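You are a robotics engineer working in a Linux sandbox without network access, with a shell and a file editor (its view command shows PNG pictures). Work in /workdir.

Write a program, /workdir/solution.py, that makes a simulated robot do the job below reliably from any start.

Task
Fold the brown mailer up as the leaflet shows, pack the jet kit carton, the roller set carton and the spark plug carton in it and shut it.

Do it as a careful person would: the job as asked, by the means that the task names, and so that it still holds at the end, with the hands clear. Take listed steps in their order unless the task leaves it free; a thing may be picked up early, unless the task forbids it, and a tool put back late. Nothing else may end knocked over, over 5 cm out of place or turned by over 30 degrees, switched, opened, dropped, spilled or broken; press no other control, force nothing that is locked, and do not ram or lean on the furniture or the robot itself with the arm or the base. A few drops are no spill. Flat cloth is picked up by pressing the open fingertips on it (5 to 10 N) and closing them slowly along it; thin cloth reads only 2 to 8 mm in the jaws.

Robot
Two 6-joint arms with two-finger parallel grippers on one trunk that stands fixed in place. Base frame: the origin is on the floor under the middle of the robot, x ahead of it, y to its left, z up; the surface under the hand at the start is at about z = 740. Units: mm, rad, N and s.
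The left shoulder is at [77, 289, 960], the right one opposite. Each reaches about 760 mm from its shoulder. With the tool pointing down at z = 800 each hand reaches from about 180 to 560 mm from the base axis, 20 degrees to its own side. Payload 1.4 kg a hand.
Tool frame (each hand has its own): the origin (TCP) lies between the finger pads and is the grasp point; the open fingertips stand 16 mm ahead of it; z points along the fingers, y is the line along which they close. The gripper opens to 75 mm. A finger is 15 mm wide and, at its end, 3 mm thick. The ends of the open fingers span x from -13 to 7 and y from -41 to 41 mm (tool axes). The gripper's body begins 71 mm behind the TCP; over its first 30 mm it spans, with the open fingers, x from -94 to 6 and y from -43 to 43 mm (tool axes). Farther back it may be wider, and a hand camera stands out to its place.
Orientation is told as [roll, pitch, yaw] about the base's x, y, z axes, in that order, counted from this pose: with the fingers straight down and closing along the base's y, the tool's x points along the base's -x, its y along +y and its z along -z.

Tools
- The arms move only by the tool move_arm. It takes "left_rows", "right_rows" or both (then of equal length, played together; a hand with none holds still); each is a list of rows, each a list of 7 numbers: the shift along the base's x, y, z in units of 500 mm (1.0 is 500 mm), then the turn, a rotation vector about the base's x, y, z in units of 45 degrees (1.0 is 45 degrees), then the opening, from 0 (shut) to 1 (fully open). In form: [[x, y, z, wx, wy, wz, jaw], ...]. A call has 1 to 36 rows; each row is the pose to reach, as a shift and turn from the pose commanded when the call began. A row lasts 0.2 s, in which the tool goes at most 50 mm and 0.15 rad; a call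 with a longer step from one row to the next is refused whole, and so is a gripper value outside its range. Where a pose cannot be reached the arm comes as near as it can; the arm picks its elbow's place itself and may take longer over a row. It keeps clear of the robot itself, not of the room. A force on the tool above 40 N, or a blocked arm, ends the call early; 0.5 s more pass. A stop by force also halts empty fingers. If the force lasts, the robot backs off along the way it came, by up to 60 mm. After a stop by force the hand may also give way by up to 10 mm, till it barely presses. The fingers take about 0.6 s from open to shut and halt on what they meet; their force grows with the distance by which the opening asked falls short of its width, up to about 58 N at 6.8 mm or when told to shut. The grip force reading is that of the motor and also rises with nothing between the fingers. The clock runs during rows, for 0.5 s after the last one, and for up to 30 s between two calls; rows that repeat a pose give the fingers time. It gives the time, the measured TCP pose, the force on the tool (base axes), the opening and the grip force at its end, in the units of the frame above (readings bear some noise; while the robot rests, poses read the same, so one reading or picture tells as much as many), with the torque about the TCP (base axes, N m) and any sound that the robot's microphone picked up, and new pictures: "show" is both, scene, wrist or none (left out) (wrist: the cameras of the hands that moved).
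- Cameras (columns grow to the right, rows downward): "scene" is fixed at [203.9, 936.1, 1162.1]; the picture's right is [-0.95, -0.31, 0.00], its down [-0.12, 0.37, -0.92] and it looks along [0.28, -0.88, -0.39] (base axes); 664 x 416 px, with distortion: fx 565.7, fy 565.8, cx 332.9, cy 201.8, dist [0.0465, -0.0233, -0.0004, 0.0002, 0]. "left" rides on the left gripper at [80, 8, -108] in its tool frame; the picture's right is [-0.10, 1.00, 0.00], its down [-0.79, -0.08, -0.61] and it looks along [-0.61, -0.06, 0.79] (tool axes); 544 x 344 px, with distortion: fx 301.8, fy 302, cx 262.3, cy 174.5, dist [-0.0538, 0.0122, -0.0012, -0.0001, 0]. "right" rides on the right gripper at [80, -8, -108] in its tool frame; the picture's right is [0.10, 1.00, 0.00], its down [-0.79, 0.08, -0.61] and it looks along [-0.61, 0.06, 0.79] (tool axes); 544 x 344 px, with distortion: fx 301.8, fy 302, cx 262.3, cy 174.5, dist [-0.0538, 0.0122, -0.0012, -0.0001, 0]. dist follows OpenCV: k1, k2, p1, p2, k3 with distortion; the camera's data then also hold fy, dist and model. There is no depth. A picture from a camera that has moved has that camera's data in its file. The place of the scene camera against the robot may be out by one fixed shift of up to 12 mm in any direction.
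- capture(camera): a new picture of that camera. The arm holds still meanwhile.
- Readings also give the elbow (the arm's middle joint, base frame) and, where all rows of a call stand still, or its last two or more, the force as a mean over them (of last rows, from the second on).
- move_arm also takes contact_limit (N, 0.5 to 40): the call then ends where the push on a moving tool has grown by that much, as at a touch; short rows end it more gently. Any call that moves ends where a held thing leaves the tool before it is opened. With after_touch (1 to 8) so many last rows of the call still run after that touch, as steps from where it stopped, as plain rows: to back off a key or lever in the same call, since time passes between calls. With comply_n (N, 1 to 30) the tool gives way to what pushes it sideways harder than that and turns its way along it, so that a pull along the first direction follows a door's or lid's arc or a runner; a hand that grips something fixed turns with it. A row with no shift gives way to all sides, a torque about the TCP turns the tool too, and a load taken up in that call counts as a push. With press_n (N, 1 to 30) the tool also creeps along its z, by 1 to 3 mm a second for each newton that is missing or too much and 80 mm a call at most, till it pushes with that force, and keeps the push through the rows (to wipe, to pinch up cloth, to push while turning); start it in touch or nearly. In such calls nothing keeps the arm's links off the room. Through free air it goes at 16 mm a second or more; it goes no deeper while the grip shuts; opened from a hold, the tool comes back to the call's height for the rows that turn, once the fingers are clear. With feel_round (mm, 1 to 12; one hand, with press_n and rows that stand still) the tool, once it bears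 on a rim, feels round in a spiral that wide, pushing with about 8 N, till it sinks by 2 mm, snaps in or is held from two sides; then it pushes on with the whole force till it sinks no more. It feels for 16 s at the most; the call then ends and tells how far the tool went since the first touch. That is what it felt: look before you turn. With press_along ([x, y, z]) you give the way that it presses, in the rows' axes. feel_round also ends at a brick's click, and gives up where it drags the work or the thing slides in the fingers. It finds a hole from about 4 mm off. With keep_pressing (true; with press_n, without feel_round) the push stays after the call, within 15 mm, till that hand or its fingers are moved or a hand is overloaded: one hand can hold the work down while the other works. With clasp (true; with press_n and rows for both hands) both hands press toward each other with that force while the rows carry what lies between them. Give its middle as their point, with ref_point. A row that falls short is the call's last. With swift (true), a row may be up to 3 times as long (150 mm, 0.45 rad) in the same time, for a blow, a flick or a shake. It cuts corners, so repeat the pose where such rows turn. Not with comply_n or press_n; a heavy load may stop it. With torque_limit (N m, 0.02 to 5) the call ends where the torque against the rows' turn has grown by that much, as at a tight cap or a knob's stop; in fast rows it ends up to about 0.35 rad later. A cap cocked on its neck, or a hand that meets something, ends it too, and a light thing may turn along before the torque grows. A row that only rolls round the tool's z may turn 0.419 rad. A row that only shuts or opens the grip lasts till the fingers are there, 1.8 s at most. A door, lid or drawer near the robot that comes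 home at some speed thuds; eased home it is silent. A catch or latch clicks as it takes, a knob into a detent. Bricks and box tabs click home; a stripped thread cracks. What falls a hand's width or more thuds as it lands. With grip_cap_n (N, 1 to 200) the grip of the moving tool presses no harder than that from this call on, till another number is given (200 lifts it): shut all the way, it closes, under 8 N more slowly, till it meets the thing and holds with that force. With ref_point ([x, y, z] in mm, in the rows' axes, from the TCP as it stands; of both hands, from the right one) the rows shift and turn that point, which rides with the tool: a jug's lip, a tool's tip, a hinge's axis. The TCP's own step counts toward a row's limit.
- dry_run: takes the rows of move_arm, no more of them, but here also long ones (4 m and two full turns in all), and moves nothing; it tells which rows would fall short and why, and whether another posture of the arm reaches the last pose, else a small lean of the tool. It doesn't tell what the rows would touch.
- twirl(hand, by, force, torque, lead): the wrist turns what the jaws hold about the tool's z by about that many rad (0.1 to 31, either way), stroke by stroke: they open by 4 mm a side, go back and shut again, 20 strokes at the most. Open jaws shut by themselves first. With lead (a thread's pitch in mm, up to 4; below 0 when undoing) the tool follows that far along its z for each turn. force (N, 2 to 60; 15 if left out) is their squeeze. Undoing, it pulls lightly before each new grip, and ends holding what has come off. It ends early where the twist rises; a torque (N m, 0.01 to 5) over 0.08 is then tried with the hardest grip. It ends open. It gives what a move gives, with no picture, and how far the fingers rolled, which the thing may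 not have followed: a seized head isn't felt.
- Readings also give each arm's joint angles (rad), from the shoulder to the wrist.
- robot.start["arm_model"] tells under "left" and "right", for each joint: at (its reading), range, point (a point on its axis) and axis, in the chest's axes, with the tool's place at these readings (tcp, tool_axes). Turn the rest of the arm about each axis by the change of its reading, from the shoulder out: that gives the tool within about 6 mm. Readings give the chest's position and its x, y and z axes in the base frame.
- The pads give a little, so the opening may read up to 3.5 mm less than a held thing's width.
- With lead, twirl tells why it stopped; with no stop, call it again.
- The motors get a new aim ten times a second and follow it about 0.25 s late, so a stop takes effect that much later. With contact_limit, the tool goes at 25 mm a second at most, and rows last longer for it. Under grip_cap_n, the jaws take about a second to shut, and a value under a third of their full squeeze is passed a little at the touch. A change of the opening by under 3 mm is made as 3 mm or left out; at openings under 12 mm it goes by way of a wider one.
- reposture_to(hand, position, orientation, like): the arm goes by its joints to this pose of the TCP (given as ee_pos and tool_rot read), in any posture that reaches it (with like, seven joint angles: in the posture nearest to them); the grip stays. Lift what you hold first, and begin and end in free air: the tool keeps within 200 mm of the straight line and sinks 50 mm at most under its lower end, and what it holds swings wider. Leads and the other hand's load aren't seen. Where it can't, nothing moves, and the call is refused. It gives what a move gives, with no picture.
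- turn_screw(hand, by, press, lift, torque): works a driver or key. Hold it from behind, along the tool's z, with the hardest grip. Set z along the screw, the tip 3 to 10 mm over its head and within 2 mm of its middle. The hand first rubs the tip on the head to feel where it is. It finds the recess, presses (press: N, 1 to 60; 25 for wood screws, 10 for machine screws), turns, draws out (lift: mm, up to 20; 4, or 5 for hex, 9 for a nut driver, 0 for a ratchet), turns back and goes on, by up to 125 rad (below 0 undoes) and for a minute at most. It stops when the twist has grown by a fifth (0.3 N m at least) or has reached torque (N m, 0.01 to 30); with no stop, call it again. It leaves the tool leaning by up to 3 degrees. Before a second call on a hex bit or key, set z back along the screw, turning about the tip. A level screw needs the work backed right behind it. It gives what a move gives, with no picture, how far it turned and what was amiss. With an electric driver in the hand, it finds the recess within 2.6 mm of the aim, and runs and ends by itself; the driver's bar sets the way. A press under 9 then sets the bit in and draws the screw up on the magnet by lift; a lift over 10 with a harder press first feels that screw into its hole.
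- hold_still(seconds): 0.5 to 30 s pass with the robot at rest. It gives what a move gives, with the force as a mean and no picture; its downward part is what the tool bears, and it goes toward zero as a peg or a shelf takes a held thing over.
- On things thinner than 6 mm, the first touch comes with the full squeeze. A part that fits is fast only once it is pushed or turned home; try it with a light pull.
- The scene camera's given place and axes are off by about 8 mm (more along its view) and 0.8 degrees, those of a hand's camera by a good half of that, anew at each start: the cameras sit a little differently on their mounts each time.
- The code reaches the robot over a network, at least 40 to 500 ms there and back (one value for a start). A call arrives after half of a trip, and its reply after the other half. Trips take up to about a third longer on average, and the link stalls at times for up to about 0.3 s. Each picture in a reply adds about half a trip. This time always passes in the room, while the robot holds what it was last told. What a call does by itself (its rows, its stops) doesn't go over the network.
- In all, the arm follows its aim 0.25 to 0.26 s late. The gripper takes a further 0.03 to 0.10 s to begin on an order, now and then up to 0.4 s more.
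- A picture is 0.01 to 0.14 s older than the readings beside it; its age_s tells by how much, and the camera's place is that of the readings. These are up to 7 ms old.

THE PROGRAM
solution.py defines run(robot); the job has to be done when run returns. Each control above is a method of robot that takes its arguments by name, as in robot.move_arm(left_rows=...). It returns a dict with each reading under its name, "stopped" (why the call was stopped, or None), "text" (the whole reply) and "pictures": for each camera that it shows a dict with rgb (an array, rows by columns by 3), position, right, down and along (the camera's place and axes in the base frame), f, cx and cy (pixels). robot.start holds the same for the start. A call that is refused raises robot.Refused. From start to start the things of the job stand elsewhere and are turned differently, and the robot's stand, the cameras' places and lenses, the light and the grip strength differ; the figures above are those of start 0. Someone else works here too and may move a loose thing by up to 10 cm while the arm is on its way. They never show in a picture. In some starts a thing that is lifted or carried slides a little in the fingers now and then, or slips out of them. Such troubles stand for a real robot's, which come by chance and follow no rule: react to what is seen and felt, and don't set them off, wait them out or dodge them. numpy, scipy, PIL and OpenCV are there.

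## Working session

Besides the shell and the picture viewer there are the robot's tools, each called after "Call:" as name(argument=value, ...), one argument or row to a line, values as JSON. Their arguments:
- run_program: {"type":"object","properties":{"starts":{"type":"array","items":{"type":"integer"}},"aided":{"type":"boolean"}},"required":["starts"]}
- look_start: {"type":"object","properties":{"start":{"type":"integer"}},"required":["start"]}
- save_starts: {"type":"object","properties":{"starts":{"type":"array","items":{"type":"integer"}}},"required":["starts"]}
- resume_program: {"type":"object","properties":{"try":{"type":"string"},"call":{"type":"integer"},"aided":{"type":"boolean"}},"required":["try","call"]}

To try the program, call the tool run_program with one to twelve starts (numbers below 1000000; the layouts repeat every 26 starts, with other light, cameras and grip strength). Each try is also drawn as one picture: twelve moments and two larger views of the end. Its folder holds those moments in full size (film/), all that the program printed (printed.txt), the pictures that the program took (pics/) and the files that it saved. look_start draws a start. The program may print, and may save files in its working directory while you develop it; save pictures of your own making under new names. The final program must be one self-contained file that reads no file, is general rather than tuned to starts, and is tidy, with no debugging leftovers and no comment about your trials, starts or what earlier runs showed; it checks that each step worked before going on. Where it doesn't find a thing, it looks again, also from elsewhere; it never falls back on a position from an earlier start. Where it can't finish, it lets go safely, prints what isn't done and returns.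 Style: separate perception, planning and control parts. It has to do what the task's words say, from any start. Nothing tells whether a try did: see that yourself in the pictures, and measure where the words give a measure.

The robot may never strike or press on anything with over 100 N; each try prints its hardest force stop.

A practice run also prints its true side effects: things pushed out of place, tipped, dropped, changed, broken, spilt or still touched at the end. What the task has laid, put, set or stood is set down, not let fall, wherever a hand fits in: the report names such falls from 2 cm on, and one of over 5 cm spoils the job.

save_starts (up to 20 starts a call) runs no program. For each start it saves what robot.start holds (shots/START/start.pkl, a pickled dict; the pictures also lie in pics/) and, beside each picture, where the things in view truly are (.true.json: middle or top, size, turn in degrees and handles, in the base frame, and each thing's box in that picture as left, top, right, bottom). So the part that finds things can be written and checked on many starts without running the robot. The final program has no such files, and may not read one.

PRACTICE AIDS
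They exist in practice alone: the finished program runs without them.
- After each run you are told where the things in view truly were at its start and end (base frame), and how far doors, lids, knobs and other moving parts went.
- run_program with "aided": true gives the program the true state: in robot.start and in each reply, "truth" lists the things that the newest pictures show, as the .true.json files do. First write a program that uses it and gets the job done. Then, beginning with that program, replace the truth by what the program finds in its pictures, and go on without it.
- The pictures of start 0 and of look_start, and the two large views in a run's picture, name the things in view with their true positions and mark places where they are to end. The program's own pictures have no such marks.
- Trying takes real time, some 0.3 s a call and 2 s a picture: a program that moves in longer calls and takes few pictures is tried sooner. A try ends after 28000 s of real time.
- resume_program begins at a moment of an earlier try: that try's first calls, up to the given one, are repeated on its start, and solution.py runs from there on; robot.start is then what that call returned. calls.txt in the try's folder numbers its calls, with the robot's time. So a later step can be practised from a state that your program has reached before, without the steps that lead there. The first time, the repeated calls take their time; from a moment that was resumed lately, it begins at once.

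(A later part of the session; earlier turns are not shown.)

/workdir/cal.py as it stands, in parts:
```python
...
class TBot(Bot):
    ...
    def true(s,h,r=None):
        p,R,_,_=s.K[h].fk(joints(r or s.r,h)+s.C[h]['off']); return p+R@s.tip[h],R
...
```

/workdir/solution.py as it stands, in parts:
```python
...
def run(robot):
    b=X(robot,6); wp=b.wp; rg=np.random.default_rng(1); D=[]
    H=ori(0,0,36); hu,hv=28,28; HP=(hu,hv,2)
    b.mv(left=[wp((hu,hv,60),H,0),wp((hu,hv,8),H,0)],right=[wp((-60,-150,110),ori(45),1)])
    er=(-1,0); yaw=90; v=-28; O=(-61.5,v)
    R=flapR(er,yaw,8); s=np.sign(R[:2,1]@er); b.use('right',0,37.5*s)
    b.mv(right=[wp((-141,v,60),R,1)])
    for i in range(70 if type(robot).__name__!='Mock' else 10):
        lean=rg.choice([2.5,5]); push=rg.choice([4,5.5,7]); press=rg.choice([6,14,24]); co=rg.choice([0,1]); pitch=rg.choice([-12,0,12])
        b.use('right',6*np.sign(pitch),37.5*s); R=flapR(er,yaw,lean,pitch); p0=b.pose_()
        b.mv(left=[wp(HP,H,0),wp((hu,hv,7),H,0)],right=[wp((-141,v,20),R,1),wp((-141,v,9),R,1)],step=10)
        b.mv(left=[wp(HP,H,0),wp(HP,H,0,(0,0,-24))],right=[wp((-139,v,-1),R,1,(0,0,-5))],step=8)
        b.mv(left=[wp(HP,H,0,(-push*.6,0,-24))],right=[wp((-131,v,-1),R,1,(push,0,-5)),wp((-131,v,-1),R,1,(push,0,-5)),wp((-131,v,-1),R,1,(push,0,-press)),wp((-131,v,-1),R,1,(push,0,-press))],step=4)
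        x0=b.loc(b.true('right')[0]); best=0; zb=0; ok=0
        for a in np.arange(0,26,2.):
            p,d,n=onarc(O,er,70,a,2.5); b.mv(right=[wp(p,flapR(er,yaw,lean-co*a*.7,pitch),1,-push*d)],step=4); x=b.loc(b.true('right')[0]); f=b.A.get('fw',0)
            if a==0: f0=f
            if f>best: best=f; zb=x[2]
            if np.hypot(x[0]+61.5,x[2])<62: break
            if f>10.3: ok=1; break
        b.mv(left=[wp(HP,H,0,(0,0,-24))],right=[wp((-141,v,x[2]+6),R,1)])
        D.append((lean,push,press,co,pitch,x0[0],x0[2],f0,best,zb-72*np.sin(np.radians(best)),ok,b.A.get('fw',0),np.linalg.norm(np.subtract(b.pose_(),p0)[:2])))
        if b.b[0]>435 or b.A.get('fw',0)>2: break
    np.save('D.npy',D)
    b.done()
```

```bash
cd /workdir && cat dev.py && cat x.py && cat mock.py
```

```text
import numpy as np, pickle, cv2, os
from scipy.spatial.transform import Rotation as Rot
np.set_printoptions(precision=2,suppress=True,linewidth=200)
R0=np.diag([-1.,1,-1])
def rv(v): return Rot.from_rotvec(np.asarray(v,float)).as_matrix()
def lg(R): return Rot.from_matrix(R).as_rotvec()
def Rx(d): return rv([np.radians(d),0,0])
def Ry(d): return rv([0,np.radians(d),0])
def Rz(d): return rv([0,0,np.radians(d)])
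def tool(rpy): return Rot.from_euler('xyz',rpy).as_matrix()@R0
def unit(v):
    v=np.asarray(v,float); return v/np.linalg.norm(v)
J=[0,1,3,4,5,6]
class Kin:
    def __init__(s,start,h):
        m=start['arm_model'][h]; c=np.array(start['chest position']); A=np.array(start['chest axes'])
        s.at=np.array(m['at'])[J]; s.rng=np.array(m['range'])[J]
        s.pt=np.array(m['point'])[J]@A+c; s.ax=np.array(m['axis'])[J]@A
        s.ax/=np.linalg.norm(s.ax,axis=1)[:,None]
        s.tcp=np.array(m['tcp'])@A+c; s.R=Rot.from_matrix((np.array(m['tool_axes'])@A).T).as_matrix()
        s.K=[np.array([[0,-a[2],a[1]],[a[2],0,-a[0]],[-a[1],a[0],0]]) for a in s.ax]
        s.K2=[k@k for k in s.K]
    def fk(s,q):
        R=np.eye(3);t=np.zeros(3);P=np.zeros((6,3));A=np.zeros((6,3))
        for i in range(6):
            P[i]=R@s.pt[i]+t;A[i]=R@s.ax[i];d=q[i]-s.at[i]
            r=np.eye(3)+np.sin(d)*s.K[i]+(1-np.cos(d))*s.K2[i]
            R=R@r;t=P[i]-R@s.pt[i]
        return R@s.tcp+t,R@s.R,P,A
    def jac(s,q):
        p,R,P,A=s.fk(q); return np.vstack([np.cross(A,p-P).T,A.T])
    def ik(s,p,R,q=None,n=60):
        q=(s.at if q is None else q).copy()
        for _ in range(n):
            pp,RR,P,A=s.fk(q); e=np.r_[p-pp,200*lg(R@RR.T)]
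            if np.abs(e).max()<.05: break
            Jm=np.vstack([np.cross(A,pp-P).T,200*A.T])
            dq=np.linalg.solve(Jm.T@Jm+100*np.eye(6),Jm.T@e); dq*=min(1,.4/np.abs(dq).max())
            q=np.clip(q+dq,s.rng[:,0],s.rng[:,1])
        return q,np.linalg.norm(e)
def pose(r,h): return np.array(r[h+'_ee_pos'],float),tool(r[h+'_tool_rot'])
def joints(r,h): return np.array(r[h+'_joint angles'])[J]
class Bot:
    def __init__(s,robot):
        s.robot=robot; s.r=robot.start; s.log=[]
        s.cmd={h:list(pose(s.r,h)) for h in('left','right')}
        s.jaw={h:min(1,s.r[h+'_opening']/75) for h in('left','right')}
    def rows(s,h,wps,step,rstep):
        p,R=s.cmd[h]; out=[]; j=s.jaw[h]
        for w in wps:
            P=np.array(w[0],float) if w[0] is not None else p; Q=w[1] if len(w)>1 and w[1] is not None else R; jj=w[2] if len(w)>2 else j
            d=lg(Q@R.T); n=max(1,int(np.ceil(max(np.linalg.norm(P-p)/step,np.linalg.norm(d)/rstep))))
            for k in range(1,n+1): out.append((p+(P-p)*k/n,rv(d*k/n)@R,jj))
            p,R,j=P,Q,jj
        return out
    def go(s,left=None,right=None,step=40,rstep=.13,**kw):
        T={h:s.rows(h,w,step,rstep) for h,w in(('left',left),('right',right)) if w}
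        n=max(len(t) for t in T.values())
        for h in T: T[h]+= [T[h][-1]]*(n-len(T[h]))
        for a in range(0,n,36):
            args={}
            for h,t in T.items():
                p,R=s.cmd[h]
                args[h+'_rows']=[[*map(float,(P-p)/500),*map(float,lg(Q@R.T)/(np.pi/4)),float(j)] for P,Q,j in t[a:a+36]]
            k=dict(kw)
            if a+36<n: k.pop('show',None)
            s.r=s.robot.move_arm(**args,**k); s.log.append(s.r)
            for h,t in T.items():
                P,Q,j=t[a:a+36][-1]; s.jaw[h]=j
                s.cmd[h]=[P,Q] if not (s.r['stopped'] or 'press_n' in kw) else list(pose(s.r,h))
            s.r['cmd']={h:(c[0].copy(),c[1].copy()) for h,c in s.cmd.items()}
            if s.r['stopped']: break
        return s.r
    def pr(s,h,tag=''):
        p,R=pose(s.r,h); c=s.cmd[h]
        print(f"{tag} t{s.r['time']:.1f} {h[0]} p",p,'p-cmd',p-c[0],'dR',np.degrees(lg(R@c[1].T)),'F',np.array(s.r[h+'_ft_force']),'o',s.r[h+'_opening'],s.r['stopped'] or '')
    def save(s,name): pickle.dump([s.robot.start]+s.log,open(name,'wb'))
def camR(c):
    return Rot.from_matrix(np.array([c['right'],c['down'],c['along']]).T).as_matrix()
def proj(P,c,p=None,R=None):
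    if p is None: p,R=c['position'],camR(c)
    d=(P-p)@R; z=d[...,2]; x=d[...,0]/z;y=d[...,1]/z
    k1,k2,p1,p2,k3=c['dist'];r=x*x+y*y;s=1+k1*r+k2*r*r
    return np.stack([(x*s+2*p1*x*y+p2*(r+2*x*x))*c['f']+c['cx'],(y*s+p1*(r+2*y*y)+2*p2*x*y)*c['fy']+c['cy']],-1),z,r
def Kmat(c): return np.array([[c['f'],0,c['cx']],[0,c['fy'],c['cy']],[0,0,1]])
def rect(c,p,R,s=1.,box=(340,-150,280,-280),z=3):
    X,Y=np.meshgrid(np.arange(box[0],box[1],-s),np.arange(box[2],box[3],-s),indexing='ij')
    uv,zz,r=proj(np.dstack([X,Y,np.full_like(X,z)]),c,p,R)
    im=cv2.remap(c['rgb'][:,:,::-1].copy(),uv[...,0].astype('f4'),uv[...,1].astype('f4'),cv2.INTER_CUBIC); im[(zz<0)|(r>2.5)]=0
    return im
def jpath(k,q0,q1,step=.1):
    n=max(1,int(np.ceil(np.abs(q1-q0).max()/step)))
    return [k.fk(q0+(q1-q0)*i/n)[:2] for i in range(1,n+1)]
def margin(k,q): return np.minimum(q-k.rng[:,0],k.rng[:,1]-q).min()
SH={'left':np.array([60,300,960.]),'right':np.array([60,-300,960.])}
"""dev experiment layer"""
from geo import *
Z=np.array([0,0,1.])
class X(TBot):
    def __init__(s,robot,n,resume=None):
        super().__init__(robot,n); s.A={}; s.states=[]; s.worst=99
        if resume:
            S=pickle.load(open(f'/workdir/runs/{resume}/state.pkl','rb'))
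            st=[x for x in S if abs(x['time']-s.r['time'])<.6]
            st=min(st,key=lambda x:abs(x['time']-s.r['time']))
            for k in('cmd','jaw','tip','F','q','goal','T','b','B','o'): setattr(s,k,st[k])
        s.see()
    def see(s):
        super().see()
        s.A={''.join(w[0] for w in n.split()):t['now'] for n,t in s.T.items() if 'now' in t}
    def mv(s,*a,**k):
        import copy
        r=super().mv(*a,**k)
        s.states.append(copy.deepcopy(dict(time=s.r['time'],**{k:getattr(s,k) for k in('cmd','jaw','tip','F','q','goal','T','b','B','o')})))
        g=handgap(s.K,{h:joints(s.r,h)+s.C[h]['off'] for h in SH},{h:75*s.jaw[h] for h in SH})
        if g<(8 if type(s.robot).__name__=='Mock' else 0): print('  GAP! hands',round(g))
        return r
    def wait(s,t,**k):
        for _ in range(int(np.ceil(t/7))): s.go(left=[(None,)]*int(min(t,7)*5),**k)
        s.mv(left=[(None,None,s.jaw['left'],s.F['left'])])
    def done(s): s.save('log.pkl'); pickle.dump(s.states,open('state.pkl','wb'))
    def an(s,*n): return ' '.join(f"{k}{s.A.get(k,np.nan):.0f}" for k in n)
    def pose_(s): return np.round(s.b,1).tolist()+[s.T['brown mailer']['tilt']]
    def wp(s,p,R,jaw,F=(0,0,0)): return (s.W(p),s.B@R,jaw,s.B@np.array(F,float))
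    def clr(s,h,lim=6):
        p,R=s.true(h); p=p-R@s.tip[h]; return clearance(s.loc(p),s.B.T@R,s.r[h+'_opening'],s.A,h,lim)
def flapR(er,yaw,lean,pitch=0):
    """rear leans outward (er) by lean, and toward the camera side by pitch"""
    er=np.array([*er[:2],0.]); return rv(np.cross(Z,er)*np.radians(lean))@Rz(yaw)@R0@Ry(-pitch)
def onarc(O,er,r,a,back=0):
    er=np.array([*er[:2],0.]); a=np.radians(a); d=er*np.cos(a)+Z*np.sin(a); n=-er*np.sin(a)+Z*np.cos(a)
    return np.array([*O[:2],1.5])+r*d-back*n,d,n
"""kinematics-only stand-in: python3 mock.py RUN [CALL]"""
import sys,copy
from dev import *
class Mock:
    class Refused(Exception): pass
    def __init__(s,start,first):
        s.start=start; s.r=dict(start); s.K={h:Kin(first,h) for h in SH}; s.c={h:pose(start,h) for h in SH}; s.n=0
    def move_arm(s,left_rows=None,right_rows=None,**kw):
        r=dict(s.r); r['text']=''; r['stopped']=None; s.n+=1
        for h,rows in(('left',left_rows),('right',right_rows)):
            if not rows: continue
            assert 1<=len(rows)<=36
            p0,Q0=s.c[h]; q=joints(r,h); pp,RR=p0,Q0
            for w in rows:
                p=p0+500*np.array(w[:3]); R=rv(np.array(w[3:6])*np.pi/4)@Q0
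                assert np.linalg.norm(p-pp)<=50 and np.linalg.norm(lg(R@RR.T))<=.15 and 0<=w[6]<=1
                q,e=s.K[h].ik(p,R,q); pp,RR=p,R
                if e>3: r['text']+=f'{h} MOCK out of reach {e:.0f} {q}\n'
            s.c[h]=(p,R); r[h+'_ee_pos']=p; r[h+'_tool_rot']=Rot.from_matrix(R@R0).as_euler('xyz')
            r[h+'_joint angles']=np.insert(q,2,0); r[h+'_opening']=75*w[6]
        r['time']+=.5+.2*len(left_rows or right_rows); s.r=r; return r
    def capture(s,camera): return s.r
    def hold_still(s,seconds): return s.r
if __name__=='__main__':
    import runpy,io,contextlib
    L=pickle.load(open(f'runs/{sys.argv[1]}/log.pkl','rb')); st=L[int(sys.argv[2]) if len(sys.argv)>2 else 0]
    first=L[0] if 'arm_model' in L[0] else pickle.load(open(f"shots/{sys.argv[1].split('start')[1]}/start.pkl",'rb'))
    m=Mock(st,first); f=io.StringIO(); os.chdir('tmp')
    with contextlib.redirect_stdout(f): runpy.run_path('../solution.py')['run'](m)
    print('\n'.join([l for l in f.getvalue().split('\n') if 'IK!' in l or 'GAP!' in l or 'MOCK' in l][:12])); print('mock ok',m.n,'calls')
```

```bash
cd /workdir && cat cal.py && cat geo.py && cat vis.py && cat film.py && cat plot.py
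```

```text
from vis import *
from scipy.optimize import least_squares
def solve(start,D,b):
    K={h:Kin(start,h) for h in SH}; M={}
    for h in SH:

        ms=[(s['pose'][1].T@(s['cam'][0]-s['pose'][0]),s['pose'][1].T@s['cam'][1]) for s in D[h]]
        M[h]=(np.mean([m[0] for m in ms],0),Rot.from_matrix([m[1] for m in ms]).mean().as_matrix())
        for s in D[h]: s['L']=np.linalg.cholesky(np.linalg.inv(np.linalg.inv(s['info'])*4+np.diag([.7**2]*3+[.003**2]*3))).T
    def f(x):
        B=Rz(b[2]+x[0]); o=np.array([b[0]+x[1],b[1]+x[2],740+x[3]]); r=[]
        for h,y in zip(SH,(x[4:16],x[16:28])):
            for s in D[h]:
                p,R,_,_=K[h].fk(s['q']+np.radians(y[6:])); cp=p+R@(M[h][0]+y[:3]); cR=R@rv(np.radians(y[3:6]))@M[h][1]
                r+=list(s['L']@np.r_[B.T@(cp-o)-s['p'],lg(B.T@cR@s['R'].T)])
        return np.r_[r,x/np.r_[.3,.5,.5,.3,([4]*3+[.5]*3+[1.5]*3+[3]*3)*2]]
    x=least_squares(f,np.zeros(28)).x
    return {h:dict(off=np.radians(y[6:]),cp=M[h][0]+y[:3],cR=rv(np.radians(y[3:6]))@M[h][1]) for h,y in zip(SH,(x[4:16],x[16:28]))}
KP=np.array([80,80,80,10,10,10.])
class TBot(Bot):
    """poses are true fingertip poses"""
    TIP=np.array([0,0,16.])
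    def __init__(s,robot,n):
        super().__init__(robot)
        s.C,st=pickle.load(open(f'/workdir/tmp/cal{n}.pkl','rb')); s.K={h:Kin(st,h) for h in SH}
        s.tip={h:s.TIP.copy() for h in SH}; s.F={h:np.zeros(3) for h in SH}; s.q={h:joints(s.r,h) for h in SH}; s.goal={h:s.true(h) for h in SH}
        s.T={}; s.see()
    def see(s):
        for t in s.r.get('truth',[]): s.T[t['name'].replace('brown mailer ','')]=t
        if 'truth' in s.r and any(t['name']=='brown mailer' for t in s.r['truth']):
            b=blankpose(s.r['truth']); s.b=b; s.B=Rz(b[2]); s.o=np.array([b[0],b[1],740])
    def ang(s,tag=''):
        print(tag,np.round(s.b,1),s.T['brown mailer']['centre'][2],s.T['brown mailer']['tilt'],' '.join(f"{''.join(w[0] for w in t['name'].split()[2:])}={t['now']:.0f}" for t in s.r.get('truth',[]) if 'now' in t and abs(t['now'])>.6))
    def true(s,h,r=None):
        p,R,_,_=s.K[h].fk(joints(r or s.r,h)+s.C[h]['off']); return p+R@s.tip[h],R
    def cam(s,h,r=None):
        p,R,_,_=s.K[h].fk(joints(r or s.r,h)+s.C[h]['off']); return p+R@s.C[h]['cp'],R@s.C[h]['cR']
    def use(s,h,x=0,y=0,z=16):
        t=np.array([x,y,z],float); p,R=s.goal[h]; s.goal[h]=(p+R@(t-s.tip[h]),R); s.tip[h]=t
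    def W(s,p): return s.o+s.B@np.array(p,float)
    def loc(s,p): return s.B.T@(p-s.o)
    def conv(s,h,wps,step,rstep):
        out=[]; F=s.F[h]; p,R=s.goal[h]; q=s.q[h]+s.C[h]['off']; j=s.jaw[h]; k=s.K[h]
        for w in wps:
            P=np.array(w[0],float) if w[0] is not None else p; Q=w[1] if len(w)>1 and w[1] is not None else R; j=w[2] if len(w)>2 else j
            G=np.array(w[3],float) if len(w)>3 else np.zeros(3)
            d=lg(Q@R.T); n=max(1,int(np.ceil(max(np.linalg.norm(P-p)/step,np.linalg.norm(d)/rstep,np.linalg.norm(G-F)/3))))
            for i in range(1,n+1):
                r=rv(d*i/n)@R; x=p+(P-p)*i/n; q,e=k.ik(x-r@s.tip[h],r,q)
                _,_,PP,A=k.fk(q); dq=np.cross(A,x-PP)@(F+(G-F)*i/n)/1000/KP
                qq=np.clip(q-s.C[h]['off']+dq,k.rng[:,0]+.02,k.rng[:,1]-.02)
                if e>3 or np.abs(qq-q+s.C[h]['off']-dq).max()>.01: print('IK!',h,P,round(e,1),q)
                out.append((*k.fk(qq)[:2],j))
            p,R,F=P,Q,G
        s.goal[h]=(p,R); s.q[h]=qq; s.F[h]=F
        return out
    def mv(s,left=None,right=None,step=35,rstep=.12,**kw):
        a={h:s.conv(h,w,step,rstep) for h,w in(('left',left),('right',right)) if w}
        s.go(**a,step=49,rstep=.149,**kw); s.see()
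        for l in s.r['text'].split('\n'):
            if not l.startswith(('left_','right_','chest','time','left joints','right joints')): s.nw=getattr(s,'nw',0)+1; s.nw<4 and print('  >',l[:200])
        if s.r['stopped'] or 'press_n' in kw or 'out of reach' in s.r['text']:
            for h in a: s.q[h]=joints(s.r,h); s.goal[h]=s.true(h); s.cmd[h]=list(pose(s.r,h))
        return s.r
    def fine(s,h,n=2,w=(1,1,1),**kw):
        """remove the servo's standing error; shifts the command bookkeeping"""
        for _ in range(n):
            p,R=s.true(h); e=(s.goal[h][0]-p)*w; d=lg(s.goal[h][1]@R.T)
            if np.linalg.norm(e)<.8: break
            c=s.cmd[h]; s.cmd[h]=[c[0]-e,rv(-d)@c[1]]; s.go(**{h:[(c[0],c[1])]},**kw)
    def show(s,h,tag=''):
        p,R=s.true(h); print(f"{tag} {h[0]}",s.loc(p),'err',s.B.T@(p-s.goal[h][0]),'F',s.B.T@s.r[h+'_ft_force'],'o',s.r[h+'_opening'])
def ori(yaw,du=0,dv=0): return rv(np.radians([-dv,du,0]))@Rz(yaw)@R0
if __name__=='__main__':
    for run,D in pickle.load(open('tmp/cal.pkl','rb')).items():
        C=solve(D['start'],D,D['b']); print(C); pickle.dump((C,D['start']),open(f"tmp/cal{run.split('start')[1]}.pkl",'wb'))
        for h in SH: print(np.array([np.r_[s['pose'][0]-s['cmd'][0],np.degrees(lg(s['pose'][1]@s['cmd'][1].T))] for s in D[h]])[:7].round(1).tolist())
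"""dev: hand and blank models, distances, drawing"""
from cal import *
from scipy.spatial import ConvexHull
def box(x,y,z): return np.array([(a,b,c) for a in x for b in y for c in z],float)
SEC=[(0,-6,3),(16,-20,6),(28,-31,10),(46,-50,16),(66,-76,26),(80,-94,27)]
def handparts(gap,h='left'):
    """convex pieces in the tool frame, origin TCP"""
    P=[]
    for s in(1,-1):
        for (d0,x0,t0),(d1,x1,t1) in zip(SEC,SEC[1:]):
            P.append(np.vstack([box((x0,6),(s*gap/2,s*(gap/2+t0)),(16-d0,)),box((x1,6),(s*gap/2,s*(gap/2+t1)),(16-d1,))]))
    P.append(box((-94,6),(-43,43),(-64,-101)))
    P.append(box((-78,-10),(-34,34),(-101,-215)))
    cy=8 if h=='left' else -8
    P.append(box((-10,85),(cy-6,cy+6),(-117,-128)))
    P.append(box((72,102),(cy-14,cy+14),(-105,-136)))
    return P
def wire(P):
    H=ConvexHull(P); E={}
    for s,eq in zip(H.simplices,H.equations):
        for a,b in((0,1),(1,2),(0,2)): E.setdefault(tuple(sorted((s[a],s[b]))),[]).append(eq)
    return [P[list(k)] for k,v in E.items() if abs(v[0][:3]@v[1][:3])<.999]

def sym(h): h=np.array(h,float); return np.vstack([h,h[::-1]*[1,-1]])
def flipv(p,s): return np.array(p,float)*[1,s]
EAR=np.array([(65,100),(132,100),(129.8,131.8),(116,156.8),(68.4,156.8),(65,151.7)])
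PAN={'base':(None,None,None,sym([(-61.5,103.3),(61.5,103.3)])),
 'fw':('base',(-61.5,0),(-1,0),sym([(-133.7,100),(-61.5,100)])),
 'bw':('base',(61.5,0),(1,0),sym([(61.5,100),(134.7,100)])),
 'l':('bw',(134.7,0),(1,0),sym([(134.7,92.3),(254.2,92.3)])),
 'tf':('l',(254.2,0),(1,0),sym([(254.2,87.5),(301.3,87.2),(314,80),(320.5,66.9)]))}
for c,s in(('l',1),('r',-1)):
    PAN[c+'fe']=('fw',(0,s*100),(0,s),EAR*[-1,s]); PAN[c+'be']=('bw',(0,s*100),(0,s),EAR*[1,s])
    PAN[c+'ow']=('base',(0,s*103.3),(0,s),flipv([(-63,103.3),(63,103.3),(63,176.3),(-63,176.3)],s))
    PAN[c+'wt']=(c+'ow',(0,s*176.3),(0,s),flipv([(-59,176.3),(59,176.3),(59,183.1),(-59,183.1)],s))
    PAN[c+'iw']=(c+'wt',(0,s*183.1),(0,s),flipv([(-59,183.1),(59,183.1),(55.9,253.5),(-55.9,253.5)],s))
    PAN[c+'lw']=('l',(0,s*92.3),(0,s),flipv([(137.5,92.3),(246.7,92.3),(224.5,155.5),(186.8,155.5),(169,143.3),(154,129.7),(143.1,115.4)],s))
def frames(A):
    T={}
    for n,(par,o,d,_) in PAN.items():
        if par is None: T[n]=(np.eye(3),np.zeros(3)); continue
        o=np.array([*o,1.5]); r=rv(np.cross([*d,0],[0,0,1])*np.radians(A.get(n,0))); R,t=T[par]; T[n]=(R@r,t+R@(o-r@o))
    return T
EQ={n:ConvexHull(v[3]).equations for n,v in PAN.items()}
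_S={}
def handpts(gap,h):
    k=(round(gap),h)
    if k not in _S:
        out=[]
        for P in handparts(gap,h):
            for a,b in wire(P): out+=list(np.linspace(a,b,int(np.linalg.norm(a-b)/2.5)+2))
            H=ConvexHull(P); rg=np.random.default_rng(0)
            for t in H.simplices:
                a,b,c=P[t]; n=int(np.linalg.norm(np.cross(b-a,c-a))/60); w=rg.dirichlet([1,1,1],n); out+=list(w@P[t])
        _S[k]=np.array(out)
    return _S[k]
def clearance(p,R,gap,A,h='left',lim=15):
    """p = TCP in the blank frame; returns panels nearer than lim, with the distance of the nearest hand point behind the tip"""
    L=handpts(gap,h); X=L@R.T+p; out={}
    i=X[:,2].argmin()
    if X[i,2]<lim: out['table']=(round(X[i,2]),round(16-L[i,2]))
    for n,(Q,t) in frames(A).items():
        x=(X-t)@Q; d2=np.maximum((x[:,:2]@EQ[n][:,:2].T+EQ[n][:,2]).max(1),0); d=np.hypot(d2,x[:,2]-1.5)-1.5; i=d.argmin()
        if d[i]<lim: out[n]=(round(d[i]),round(16-L[i,2]))
    return out
def armballs(k,q):
    p,R,P,A=k.fk(q); out=[]
    for a,b,r in((P[1],P[2],42),(P[2],P[3],40),(P[3],P[5]-R[:,2]*40,42)):
        out+=[(*x,r) for x in np.linspace(a,b,10)]
    return np.array(out)
def handgap(K,q,gap):
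    from scipy.spatial import cKDTree
    X={};Bl={}
    for h in SH:
        p,R,_,_=K[h].fk(q[h]); X[h]=handpts(gap[h],h)[::4]@R.T+p; Bl[h]=armballs(K[h],q[h])
    d=cKDTree(X['left']).query(X['right'])[0].min()
    for a,b in(('left','right'),('right','left')):
        d=min(d,(cKDTree(X[a]).query(Bl[b][:,:3])[0]-Bl[b][:,3]).min())
    a,b=Bl['left'],Bl['right']
    return min(d,(np.linalg.norm(a[:,None,:3]-b[None,:,:3],axis=2)-a[:,None,3]-b[None,:,3]).min())
from dev import *
from scipy.ndimage import map_coordinates
def arc(c,r,a0,a1,n): return [(c[0]+r*np.cos(a),c[1]+r*np.sin(a)) for a in np.radians(np.linspace(a0,a1,n))]
HALF=arc((-133.7,0),10.3,0,90,5)+[(-133.7,100),(-132,100),(-129.8,131.8),(-116,156.8),(-68.4,156.8),(-65,151.7),(-62.5,152),(-63,176.3),(-59,176.3),(-55.9,253),(-44,253.2),(-43,255.3),(-21,255.3),(-20,253.1),(20,253.1),(21,255.3),(43,255.3),(44,253.2),(55.9,253),(59,176.3),(63,176.3),(62.5,152),(65,151.7),(68.4,156.8),(116,156.8),(129.8,131.8),(132,100),(137.5,100),(143.1,115.4),(154,129.7),(169,143.3),(186.8,155.5),(224.5,155.5),(246.7,94),(254,92),(254,87.7),(301.3,87.2),(311.1,83.1),(317.7,76.3),(320.5,66.9),(320.5,0)]
def outline(H=None):
    H=np.array(HALF if H is None else H); return np.vstack([H,H[-2:0:-1]*[1,-1]])
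SLOTS=[np.array([(a*32-12.5,b*96.5-2),(a*32-12.5,b*96.5+2),(a*32+12.5,b*96.5+2),(a*32+12.5,b*96.5-2)])[::-1] for a in(1,-1) for b in(1,-1)]
def samples(poly,step=4,margin=2):
    P=[];N=[];I=[]
    for i,(a,b) in enumerate(zip(poly,np.roll(poly,-1,0))):
        L=np.linalg.norm(b-a)
        if L<2*margin+1: continue
        t=(b-a)/L; s=np.linspace(margin,L-margin,max(2,int(L/step)))
        P+=list(a+s[:,None]*t);N+=[(-t[1],t[0])]*len(s);I+=[(i,x/L) for x in s]
    return np.array(P),np.array(N),np.array(I)
def brown(c):
    im=c['rgb'].astype('f4'); return im[...,0]-im[...,2]
def brownmask(c):
    im=cv2.GaussianBlur(c['rgb'].astype('f4'),(0,0),1.2)+8
    return (im[...,0]/im[...,2]>1.28)&(im[...,0]/im[...,1]>1.07)
def coarse(c,s=4.):
    X,Y=np.meshgrid(np.arange(-200,1100,s),np.arange(-800,800,s),indexing='ij')
    uv,z,r=proj(np.dstack([X,Y,np.full_like(X,743)]),c)
    im=cv2.GaussianBlur(c['rgb'].astype('f4'),(0,0),1.2)
    m=brownmask(c); sc=np.where(m,1.,np.where(im.max(2)<75,0,-1.)).astype('f4')
    g=cv2.remap(sc,uv[...,0].astype('f4'),uv[...,1].astype('f4'),cv2.INTER_LINEAR); g[(z<0)|(r>2)]=0
    best=(-1e9,)
    n=int(360/s)
    for a in np.arange(-100,100,3):
        o=outline()@Rz(a)[:2,:2].T
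        t=np.zeros((2*n+1,2*n+1),'u1'); cv2.fillPoly(t,[np.round(o[:,::-1]/s+n).astype('i4')],1)
        t=2*t.astype('f4')-cv2.dilate(t,np.ones((11,11)))
        res=cv2.matchTemplate(g,t,cv2.TM_CCORR); _,mx,_,loc=cv2.minMaxLoc(res)
        if mx>best[0]: best=(mx,-200+(loc[1]+n)*s,-800+(loc[0]+n)*s,a)
    return best
def edges(c,p,R,P,N,reach,F=None):
    F=cv2.GaussianBlur(brown(c),(0,0),.7) if F is None else F
    P3=np.c_[P,np.full(len(P),3.)]; T=np.c_[N[:,1],-N[:,0],0*N[:,0]]
    uv,z,r=proj(P3,c,p,R); t=proj(P3+T,c,p,R)[0]-uv; n=np.c_[t[:,1],-t[:,0]]; n/=np.linalg.norm(n,axis=1)[:,None]
    o=proj(P3+np.c_[N,0*N[:,0]],c,p,R)[0]-uv; n*=np.sign((o*n).sum(1))[:,None]
    h,w=F.shape; ok=(z>20)&(r<2)&(uv[:,0]>4)&(uv[:,0]<w-5)&(uv[:,1]>4)&(uv[:,1]<h-5)
    s=np.arange(-reach-1.5,reach+1.51,.5); Q=uv[:,None]+s[None,:,None]*n[:,None]
    pr=map_coordinates(F,[Q[...,1],Q[...,0]],order=1,mode='nearest')
    g=pr[:,:-4]-pr[:,4:]; k=np.clip(g.argmax(1),1,g.shape[1]-2); i=np.arange(len(k))
    a,b,d=g[i,k-1],g[i,k],g[i,k+1]; off=s[k+2]+.5*np.clip(.5*(a-d)/np.minimum(a-2*b+d,-1e-3),-1,1)
    ok&=(b>12)&(b>=a)&(b>=d)
    E=uv+off[:,None]*n
    out=E+4*n; lum=map_coordinates(cv2.GaussianBlur(c['rgb'][...,1].astype('f4'),(0,0),1),[out[:,1],out[:,0]],order=1,mode='nearest')
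    return ok,E,n,P3,lum,(b*np.linalg.norm(t,axis=1))
def fitcam(c,p,R,H=None,reaches=(25,18,12,8,5,3,2),prior=(30,.15)):
    P,N,I=samples(outline(H)); p0,Q0=p.copy(),R.copy(); F=cv2.GaussianBlur(brown(c),(0,0),.7)
    for reach in reaches:
        ok,E,n,P3,lum,_=edges(c,p,R,P,N,reach,F)
        if ok.sum()<20: return p,R,dict(n=0,rms=9)
        E,n,P3=E[ok],n[ok],P3[ok]
        f=lambda x:((proj(P3,c,p+x[:3],rv(x[3:])@R)[0]-E)*n).sum(1)
        for it in range(4):
            e=f(np.zeros(6)); D=np.diag([1e-2]*3+[1e-4]*3); Jm=np.array([(f(d)-e)/d.sum() for d in D]).T
            sc=max(.35,reach/5); w=1/(1+(e/sc)**2)**2/sc**2/4
            W=np.diag([1/prior[0]**2]*3+[1/prior[1]**2]*3)
            A=Jm.T@(w[:,None]*Jm); x=-np.linalg.solve(A+W,Jm.T@(w*e)+W@np.r_[p-p0,lg(R@Q0.T)])
            p=p+x[:3];R=rv(x[3:])@R
    good=np.abs(e)<1
    return p,R,dict(n=int(good.sum()),tot=int(ok.sum()),rms=float(np.sqrt(np.mean(e[good]**2))),info=A,I=I[ok][good],E=E[good],nrm=n[good],P=P3[good],e=e[good])
def findcam(c,b=None):
    if b is None: b=coarse(c)[1:]
    B=Rz(b[2]); o=np.array([b[0],b[1],740])
    return fitcam(c,B.T@(c['position']-o),B.T@camR(c))
def draw(c,p,R,polys,k=2):
    im=cv2.resize(c['rgb'][:,:,::-1],None,fx=k,fy=k,interpolation=cv2.INTER_CUBIC)
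    for o in polys:
        if o.shape[1]==2: o=np.c_[o,np.full(len(o),3.)]
        o=np.vstack([np.linspace(a,b,8) for a,b in zip(o,np.roll(o,-1,0))]); uv,z,r=proj(o,c,p,R); g=(z>10)&(r<2)
        uv=((uv+.5)*k-.5)*16
        for i in range(len(o)-1):
            if g[i] and g[i+1]: cv2.line(im,tuple(uv[i].astype(int)),tuple(uv[i+1].astype(int)),(0,0,255),1,cv2.LINE_AA,4)
    return im
def truth(i):
    T={}
    for c in ['scene','left','right']:
        for t in json.load(open(f'/workdir/shots/{i}/pics/000_{c}.true.json'))['things']: T[t['name']]=t
    return T
import json
def blankpose(things):
    m=[t for t in things if t['name']=='brown mailer'][0]; c=np.array(m['centre'][:2]); a=m['yaw']+90
    num=0
    for t in things:
        if 'pivot' in t and ('outer' in t['name']): 
            d=np.array(t['pivot'][:2])-c; num+=(d[1]-1j*d[0])*(1 if 'left' in t['name'] else -1)
    if num: a=(a+np.degrees(np.angle(num)))/2
    return c[0],c[1],a
import sys,glob,cv2,numpy as np,pickle
# film.py RUN [idx,...] [crop x0,y0,x1,y1] [scale] : montage of film frames;  RUN:cam for program pictures
run=sys.argv[1]
if ':' in run:
    run,cam=run.split(':'); fs=sorted(sum([glob.glob(f'runs/{run}/pics/*_{c}.png') for c in cam.split(',')],[]))
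else: fs=sorted(glob.glob(f'runs/{run}/film/*.png'))
idx=[int(i) for i in sys.argv[2].split(',')] if len(sys.argv)>2 and sys.argv[2]!='all' else range(len(fs))
ims=[]
for i in idx:
    im=cv2.imread(fs[i])
    if len(sys.argv)>3 and sys.argv[3]!='-':
        a=list(map(int,sys.argv[3].split(','))); im=im[a[1]:a[3],a[0]:a[2]]
    k=float(sys.argv[4]) if len(sys.argv)>4 else 1
    im=cv2.resize(im,None,fx=k,fy=k,interpolation=cv2.INTER_CUBIC if k>1 else cv2.INTER_AREA)
    if ims: im=cv2.resize(im,ims[0].shape[1::-1])
    cv2.putText(im,fs[i].split('/')[-1][:-4],(3,14),0,.5,(0,0,255),1); ims.append(im)
n=max(1,min(len(ims),1700//ims[0].shape[1]))
while len(ims)%n: ims.append(0*ims[0])
cv2.imwrite('tmp/a.png',np.vstack([np.hstack(ims[i:i+n]) for i in range(0,len(ims),n)]))
import cv2,numpy as np
def plot(series,xr,yr,size=(520,260),grid=(1,1),title=''):
    im=np.full((size[1],size[0],3),255,'u1'); f=lambda x,y:(int((x-xr[0])/(xr[1]-xr[0])*size[0]),int(size[1]-(y-yr[0])/(yr[1]-yr[0])*size[1]))
    for x in np.arange(np.ceil(xr[0]/grid[0])*grid[0],xr[1],grid[0]): cv2.line(im,f(x,yr[0]),f(x,yr[1]),(0,0,0) if abs(x)<1e-9 else (215,215,215)); 
    for y in np.arange(np.ceil(yr[0]/grid[1])*grid[1],yr[1],grid[1]): cv2.line(im,f(xr[0],y),f(xr[1],y),(0,0,0) if abs(y)<1e-9 else (215,215,215))
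    for s,c in zip(series,[(0,0,255),(255,0,0),(0,150,0),(200,0,200),(0,150,200)]*5):
        for x,y in s: cv2.circle(im,f(x,y),3,c,-1)
    cv2.putText(im,title,(4,16),0,.55,(0,0,0),1); return im
def sheet(ims,n,name='tmp/a.png'):
    ims=list(ims)
    while len(ims)%n: ims.append(0*ims[0])
    cv2.imwrite(name,np.vstack([np.hstack([cv2.copyMakeBorder(i,1,1,1,1,0) for i in ims[k:k+n]]) for k in range(0,len(ims),n)]))
```

View /workdir/start0/pics/000_scene.png

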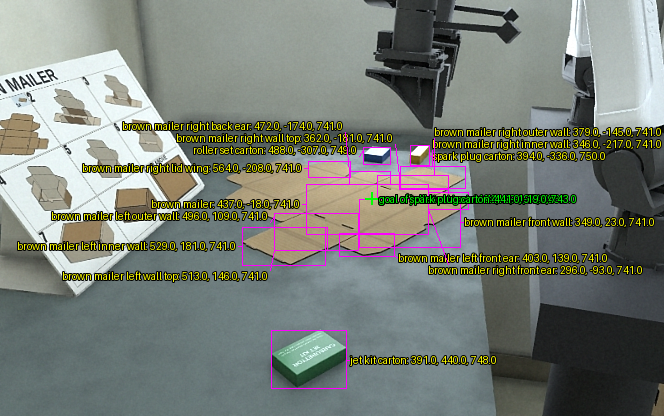

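```bash
cd /workdir && ls runs runs/014_start6 runs/014_start6/* | head -80; cat runs/014_start6/calls.txt; python3 -c "
import json
d=json.load(open('shots/6/pics/000_scene.true.json'))
for t in d['things']: print(t)
print({k:v for k,v in d.items() if k!='things'})
" | cut -c1-420
```

```text
runs/014_start6/calls.txt
runs/014_start6/film.png
runs/014_start6/log.pkl
runs/014_start6/printed.txt
runs/014_start6/solution.py

runs:
003_start6
004_start3
004_start6
005_start6
006_start6
007_start6
008_start6
009_start6
010_start6
011_start6
012_start6
013_start6
014_start6
015_start6
016_start6
017_start6
018_start6
019_start6
020_start6
021_start6
022_start6
023_start6
024_start6
025_start6
026_start6

runs/014_start6:
calls.txt
film
film.png
log.pkl
pics
printed.txt
solution.py

runs/014_start6/film:
00_0s.png
01_3s.png
02_3s.png
03_7s.png
04_9s.png
05_14s.png
06_14s.png
07_19s.png
08_24s.png
09_25s.png
10_25s.png
11_25s.png

runs/014_start6/pics:
000_left.json
000_left.png
000_right.json
000_right.png
000_scene.json
000_scene.png
001_scene.json
001_scene.png
002_scene.json
002_scene.png
003_scene.json
003_scene.png
008_scene.json
008_scene.png
012_left.json
012_left.png
012_right.json
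012_right.png
012_scene.json
012_scene.png
1 3.4 s move_arm
2 7.0 s move_arm
3 8.8 s move_arm
4 12.3 s move_arm
5 14.2 s move_arm
6 15.8 s move_arm
7 18.7 s move_arm
8 21.2 s move_arm
9 23.8 s move_arm
10 25.1 s move_arm
{'name': 'brown mailer', 'centre': [373.0, 85.0, 741.0], 'size': [206.0, 123.0, 3.0], 'yaw': -98.0, 'tilt': 0, 'foot_top_z': [740.0, 743.0], 'box': [330, 245, 464, 299]}
{'name': 'jet kit carton', 'centre': [424.0, 412.0, 748.0], 'size': [70.0, 46.0, 17.0], 'yaw': 46.0, 'tilt': 0, 'foot_top_z': [740.0, 757.0], 'box': [213, 320, 278, 358]}
{'name': 'brown mailer inside', 'top': [377.0, 85.0, 743.0], 'size': [162.0, 96.0], 'yaw': -98.0}
{'name': 'roller set carton', 'centre': [499.0, -298.0, 749.0], 'size': [62.0, 44.0, 19.0], 'yaw': 95.0, 'tilt': 0, 'foot_top_z': [740.0, 759.0], 'box': [405, 197, 432, 213]}
{'name': 'spark plug carton', 'centre': [353.0, -313.0, 750.0], 'size': [84.0, 24.0, 21.0], 'yaw': 102.0, 'tilt': 0, 'foot_top_z': [740.0, 761.0], 'box': [476, 202, 492, 222]}
{'name': 'brown mailer right inner wall', 'centre': [344.0, -132.0, 741.0], 'handles': [[340.0, -160.0, 741.0]], 'moves': 'turns', 'axis': [-0.99, 0.13, 0.0], 'pivot': [349.0, -96.0, 741.0], 'now': 0.0, 'shut_open': [90.0, 0.0], 'box': [424, 227, 496, 248]}
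{'name': 'brown mailer front wall', 'centre': [276.0, 98.0, 741.0], 'moves': 'turns', 'axis': [0.13, 0.99, 0.0], 'pivot': [312.0, 94.0, 741.0], 'now': 0.0, 'shut_open': [90.0, 0.0], 'box': [398, 260, 494, 312]}
{'name': 'brown mailer right wall top', 'centre': [349.0, -93.0, 741.0], 'moves': 'turns', 'axis': [-0.99, 0.13, 0.0], 'pivot': [350.0, -89.0, 741.0], 'now': 0.0, 'shut_open': [90.0, 0.0], 'box': [423, 235, 482, 249]}
{'name': 'brown mailer right outer wall', 'centre': [355.0, -53.0, 741.0], 'moves': 'turns', 'axis': [-0.99, 0.13, 0.0], 'pivot': [359.0, -17.0, 741.0], 'now': 0.0, 'shut_open': [90.0, 0.0], 'box': [401, 236, 483, 260]}
{'name': 'brown mailer right front ear', 'centre': [260.0, -28.0, 741.0], 'handles': [[261.0, -50.0, 741.0]], 'moves': 'turns', 'axis': [-0.99, 0.13, 0.0], 'pivot': [262.0, 0.0, 741.0], 'now': -0.0, 'shut_open': [90.0, 0.0], 'box': [464, 252, 503, 267]}
{'name': 'brown mailer left front ear', 'centre': [295.0, 225.0, 741.0], 'handles': [[301.0, 246.0, 741.0]], 'moves': 'turns', 'axis': [0.99, -0.13, 0.0], 'pivot': [289.0, 198.0, 741.0], 'now': -0.0, 'shut_open': [90.0, 0.0], 'box': [379, 297, 443, 323]}
{'name': 'brown mailer left outer wall', 'centre': [392.0, 224.0, 741.0], 'moves': 'turns', 'axis': [0.99, -0.13, 0.0], 'pivot': [387.0, 188.0, 741.0], 'now': 0.0, 'shut_open': [90.0, 0.0], 'box': [297, 277, 397, 317]}
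{'name': 'brown mailer right back ear', 'centre': [452.0, -54.0, 741.0], 'handles': [[445.0, -75.0, 741.0]], 'moves': 'turns', 'axis': [-0.99, 0.13, 0.0], 'pivot': [458.0, -27.0, 741.0], 'now': 0.0, 'shut_open': [90.0, 0.0], 'box': [368, 232, 413, 246]}
{'name': 'brown mailer back wall', 'centre': [471.0, 72.0, 741.0], 'moves': 'turns', 'axis': [-0.13, -0.99, 0.0], 'pivot': [434.0, 77.0, 741.0], 'now': -0.0, 'shut_open': [90.0, 0.0], 'box': [296, 237, 399, 277]}
{'name': 'brown mailer left wall top', 'centre': [397.0, 264.0, 741.0], 'moves': 'turns', 'axis': [0.99, -0.13, 0.0], 'pivot': [397.0, 260.0, 741.0], 'now': 0.0, 'shut_open': [90.0, 0.0], 'box': [297, 292, 365, 316]}
{'name': 'brown mailer left back ear', 'centre': [486.0, 199.0, 741.0], 'handles': [[485.0, 221.0, 741.0]], 'moves': 'turns', 'axis': [0.99, -0.13, 0.0], 'pivot': [485.0, 171.0, 741.0], 'now': 0.0, 'shut_open': [90.0, 0.0], 'box': [279, 266, 329, 288]}
{'time_s': 0.0}
```

```bash
cd /workdir && sed -i 's/H=ori(0,0,36); hu,hv=28,28/H=ori(0,0,38); hu,hv=25,38/; s/v=-28; O/v=-32; O/' solution.py && python3 mock.py 014_start6 10
```

```text
  GAP! hands 7
mock ok 52 calls
```

Call:
resume_program(
  try="runs/014_start6",
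  call=10,
  aided=true,
)

```text
start 6: the program ran to its end; ended at 1033 s after 753 calls; force stops 0; side effects: spares box is still touched; picture: runs/027_start6/film.png
truly, at the start (base frame, mm): brown mailer middle [373.0, 85.0, 741.0], turned -98.0 degrees; jet kit carton middle [424.0, 412.0, 748.0], turned 46.0 degrees; brown mailer inside top [377.0, 85.0, 743.0], turned -98.0 degrees; roller set carton middle [499.0, -298.0, 749.0], turned 95.0 degrees; spark plug carton middle [353.0, -313.0, 750.0], turned 102.0 degrees; brown mailer right inner wall middle [344.0, -132.0, 741.0], turned to 0.0 degrees (shut 90.0, open 0.0); brown mailer front wall middle [276.0, 98.0, 741.0], turned to 0.0 degrees (shut 90.0, open 0.0); brown mailer right wall top middle [349.0, -93.0, 741.0], turned to 0.0 degrees (shut 90.0, open 0.0); brown mailer right outer wall middle [355.0, -53.0, 741.0], turned to 0.0 degrees (shut 90.0, open 0.0); brown mailer right front ear middle [260.0, -28.0, 741.0], turned to -0.0 degrees (shut 90.0, open 0.0); brown mailer left front ear middle [295.0, 225.0, 741.0], turned to -0.0 degrees (shut 90.0, open 0.0); brown mailer left outer wall middle [392.0, 224.0, 741.0], turned to 0.0 degrees (shut 90.0, open 0.0); brown mailer right back ear middle [452.0, -54.0, 741.0], turned to 0.0 degrees (shut 90.0, open 0.0); brown mailer back wall middle [471.0, 72.0, 741.0], turned to -0.0 degrees (shut 90.0, open 0.0); brown mailer left wall top middle [397.0, 264.0, 741.0], turned to 0.0 degrees (shut 90.0, open 0.0); brown mailer left back ear middle [486.0, 199.0, 741.0], turned to 0.0 degrees (shut 90.0, open 0.0)
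truly, at the end (base frame, mm): brown mailer middle [436.0, 44.0, 741.0], turned -66.0 degrees; jet kit carton middle [424.0, 412.0, 748.0], turned 46.0 degrees; brown mailer inside top [439.0, 46.0, 743.0], turned -66.0 degrees; roller set carton middle [499.0, -298.0, 749.0], turned 95.0 degrees; spark plug carton middle [353.0, -313.0, 750.0], turned 102.0 degrees; brown mailer front wall middle [346.0, 5.0, 742.0], turned to 0.4 degrees (shut 90.0, open 0.0); brown mailer back wall middle [525.0, 84.0, 741.0], turned to 0.0 degrees (shut 90.0, open 0.0); brown mailer left outer wall middle [379.0, 172.0, 742.0], turned to 0.0 degrees (shut 90.0, open 0.0); brown mailer right front ear middle [399.0, -112.0, 742.0], turned to 0.0 degrees (shut 90.0, open 0.0); brown mailer left back ear middle [473.0, 200.0, 742.0], turned to 0.1 degrees (shut 90.0, open 0.0); brown mailer left wall top middle [363.0, 209.0, 742.0], turned to 0.0 degrees (shut 90.0, open 0.0); brown mailer left front ear middle [296.0, 122.0, 742.0], turned to 0.0 degrees (shut 90.0, open 0.0); brown mailer right outer wall middle [492.0, -84.0, 742.0], turned to 0.0 degrees (shut 90.0, open 0.0); brown mailer left inner wall middle [347.0, 244.0, 742.0], turned to -0.0 degrees (shut 90.0, open 0.0); brown mailer lid middle [614.0, 122.0, 742.0], turned to 0.0 degrees (shut 90.0, open 0.0); brown mailer left lid wing middle [565.0, 232.0, 742.0], turned to 0.0 degrees (shut 90.0, open 0.0)
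truly, parts that move: brown mailer right inner wall turns from 90 (shut) to 0 (open) degrees: 0 at the start, 0 to 0 on the way, -0 at the end; brown mailer front wall turns from 90 (shut) to 0 (open) degrees: 0 at the start, 0 to 11.6 on the way, 0.4 at the end; brown mailer right wall top turns from 90 (shut) to 0 (open) degrees: 0 at the start, 0 to 0.1 on the way, -0 at the end; brown mailer right outer wall turns from 90 (shut) to 0 (open) degrees: 0 at the start, 0 to 0.1 on the way, 0 at the end; brown mailer right front ear turns from 90 (shut) to 0 (open) degrees: -0 at the start, -0 to -0 on the way, 0 at the end; brown mailer left front ear turns from 90 (shut) to 0 (open) degrees: -0 at the start, -0 to -0 on the way, 0 at the end; brown mailer left outer wall turns from 90 (shut) to 0 (open) degrees: 0 at the start, 0 to 0 on the way, 0 at the end; brown mailer right back ear turns from 90 (shut) to 0 (open) degrees: 0 at the start, 0 to 0 on the way, 0 at the end
```

```bash
cd /workdir && cat runs/027_start6/printed.txt | head; python3 -c "
import numpy as np
np.set_printoptions(precision=1,suppress=True,linewidth=200)
D=np.load('runs/027_start6/D.npy'); print(len(D))
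n='lean push press co pitch'.split()
for i,k in enumerate(n):
    for v in np.unique(D[:,i]):
        m=D[:,i]==v; print(k,v,m.sum(),'best',D[m,8].mean().round(1),'ok',D[m,10].mean().round(2),'z',D[m,6].mean().round(1),'slide',D[m,12].mean().round(1))
print(D[D[:,10]>0])
"
```

```text
60
lean 2.5 29 best 5.2 ok 0.07 z -3.0 slide 0.7
lean 5.0 31 best 5.2 ok 0.06 z -2.7 slide 1.1
push 4.0 16 best 1.7 ok 0.0 z -2.8 slide 0.4
push 5.5 20 best 6.8 ok 0.15 z -2.8 slide 0.5
push 7.0 24 best 6.1 ok 0.04 z -3.0 slide 1.5
press 6.0 20 best 4.0 ok 0.05 z -1.8 slide 0.8
press 14.0 14 best 5.2 ok 0.07 z -2.7 slide 0.9
press 24.0 26 best 6.0 ok 0.08 z -3.7 slide 1.0
co 0.0 35 best 5.3 ok 0.0 z -2.9 slide 0.9
co 1.0 25 best 5.0 ok 0.16 z -2.8 slide 0.9
pitch -12.0 17 best 8.1 ok 0.12 z -2.7 slide 0.4
pitch 0.0 17 best 7.0 ok 0.06 z -2.9 slide 0.6
pitch 12.0 26 best 2.1 ok 0.04 z -2.9 slide 1.4
[[   2.5    5.5   24.     1.   -12.  -130.3   -3.6    1.5   11.1   -0.9    1.     0.     1. ]
 [   5.     5.5    6.     1.   -12.  -129.6   -1.6    0.2   10.4    0.     1.    -0.     0. ]
 [   5.     7.    24.     1.    12.  -129.8   -3.3    0.2   11.6   -2.1    1.     0.     0. ]
 [   2.5    5.5   14.     1.     0.  -142.3   -3.     0.6   11.    -1.9    1.    -0.     1. ]]
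```

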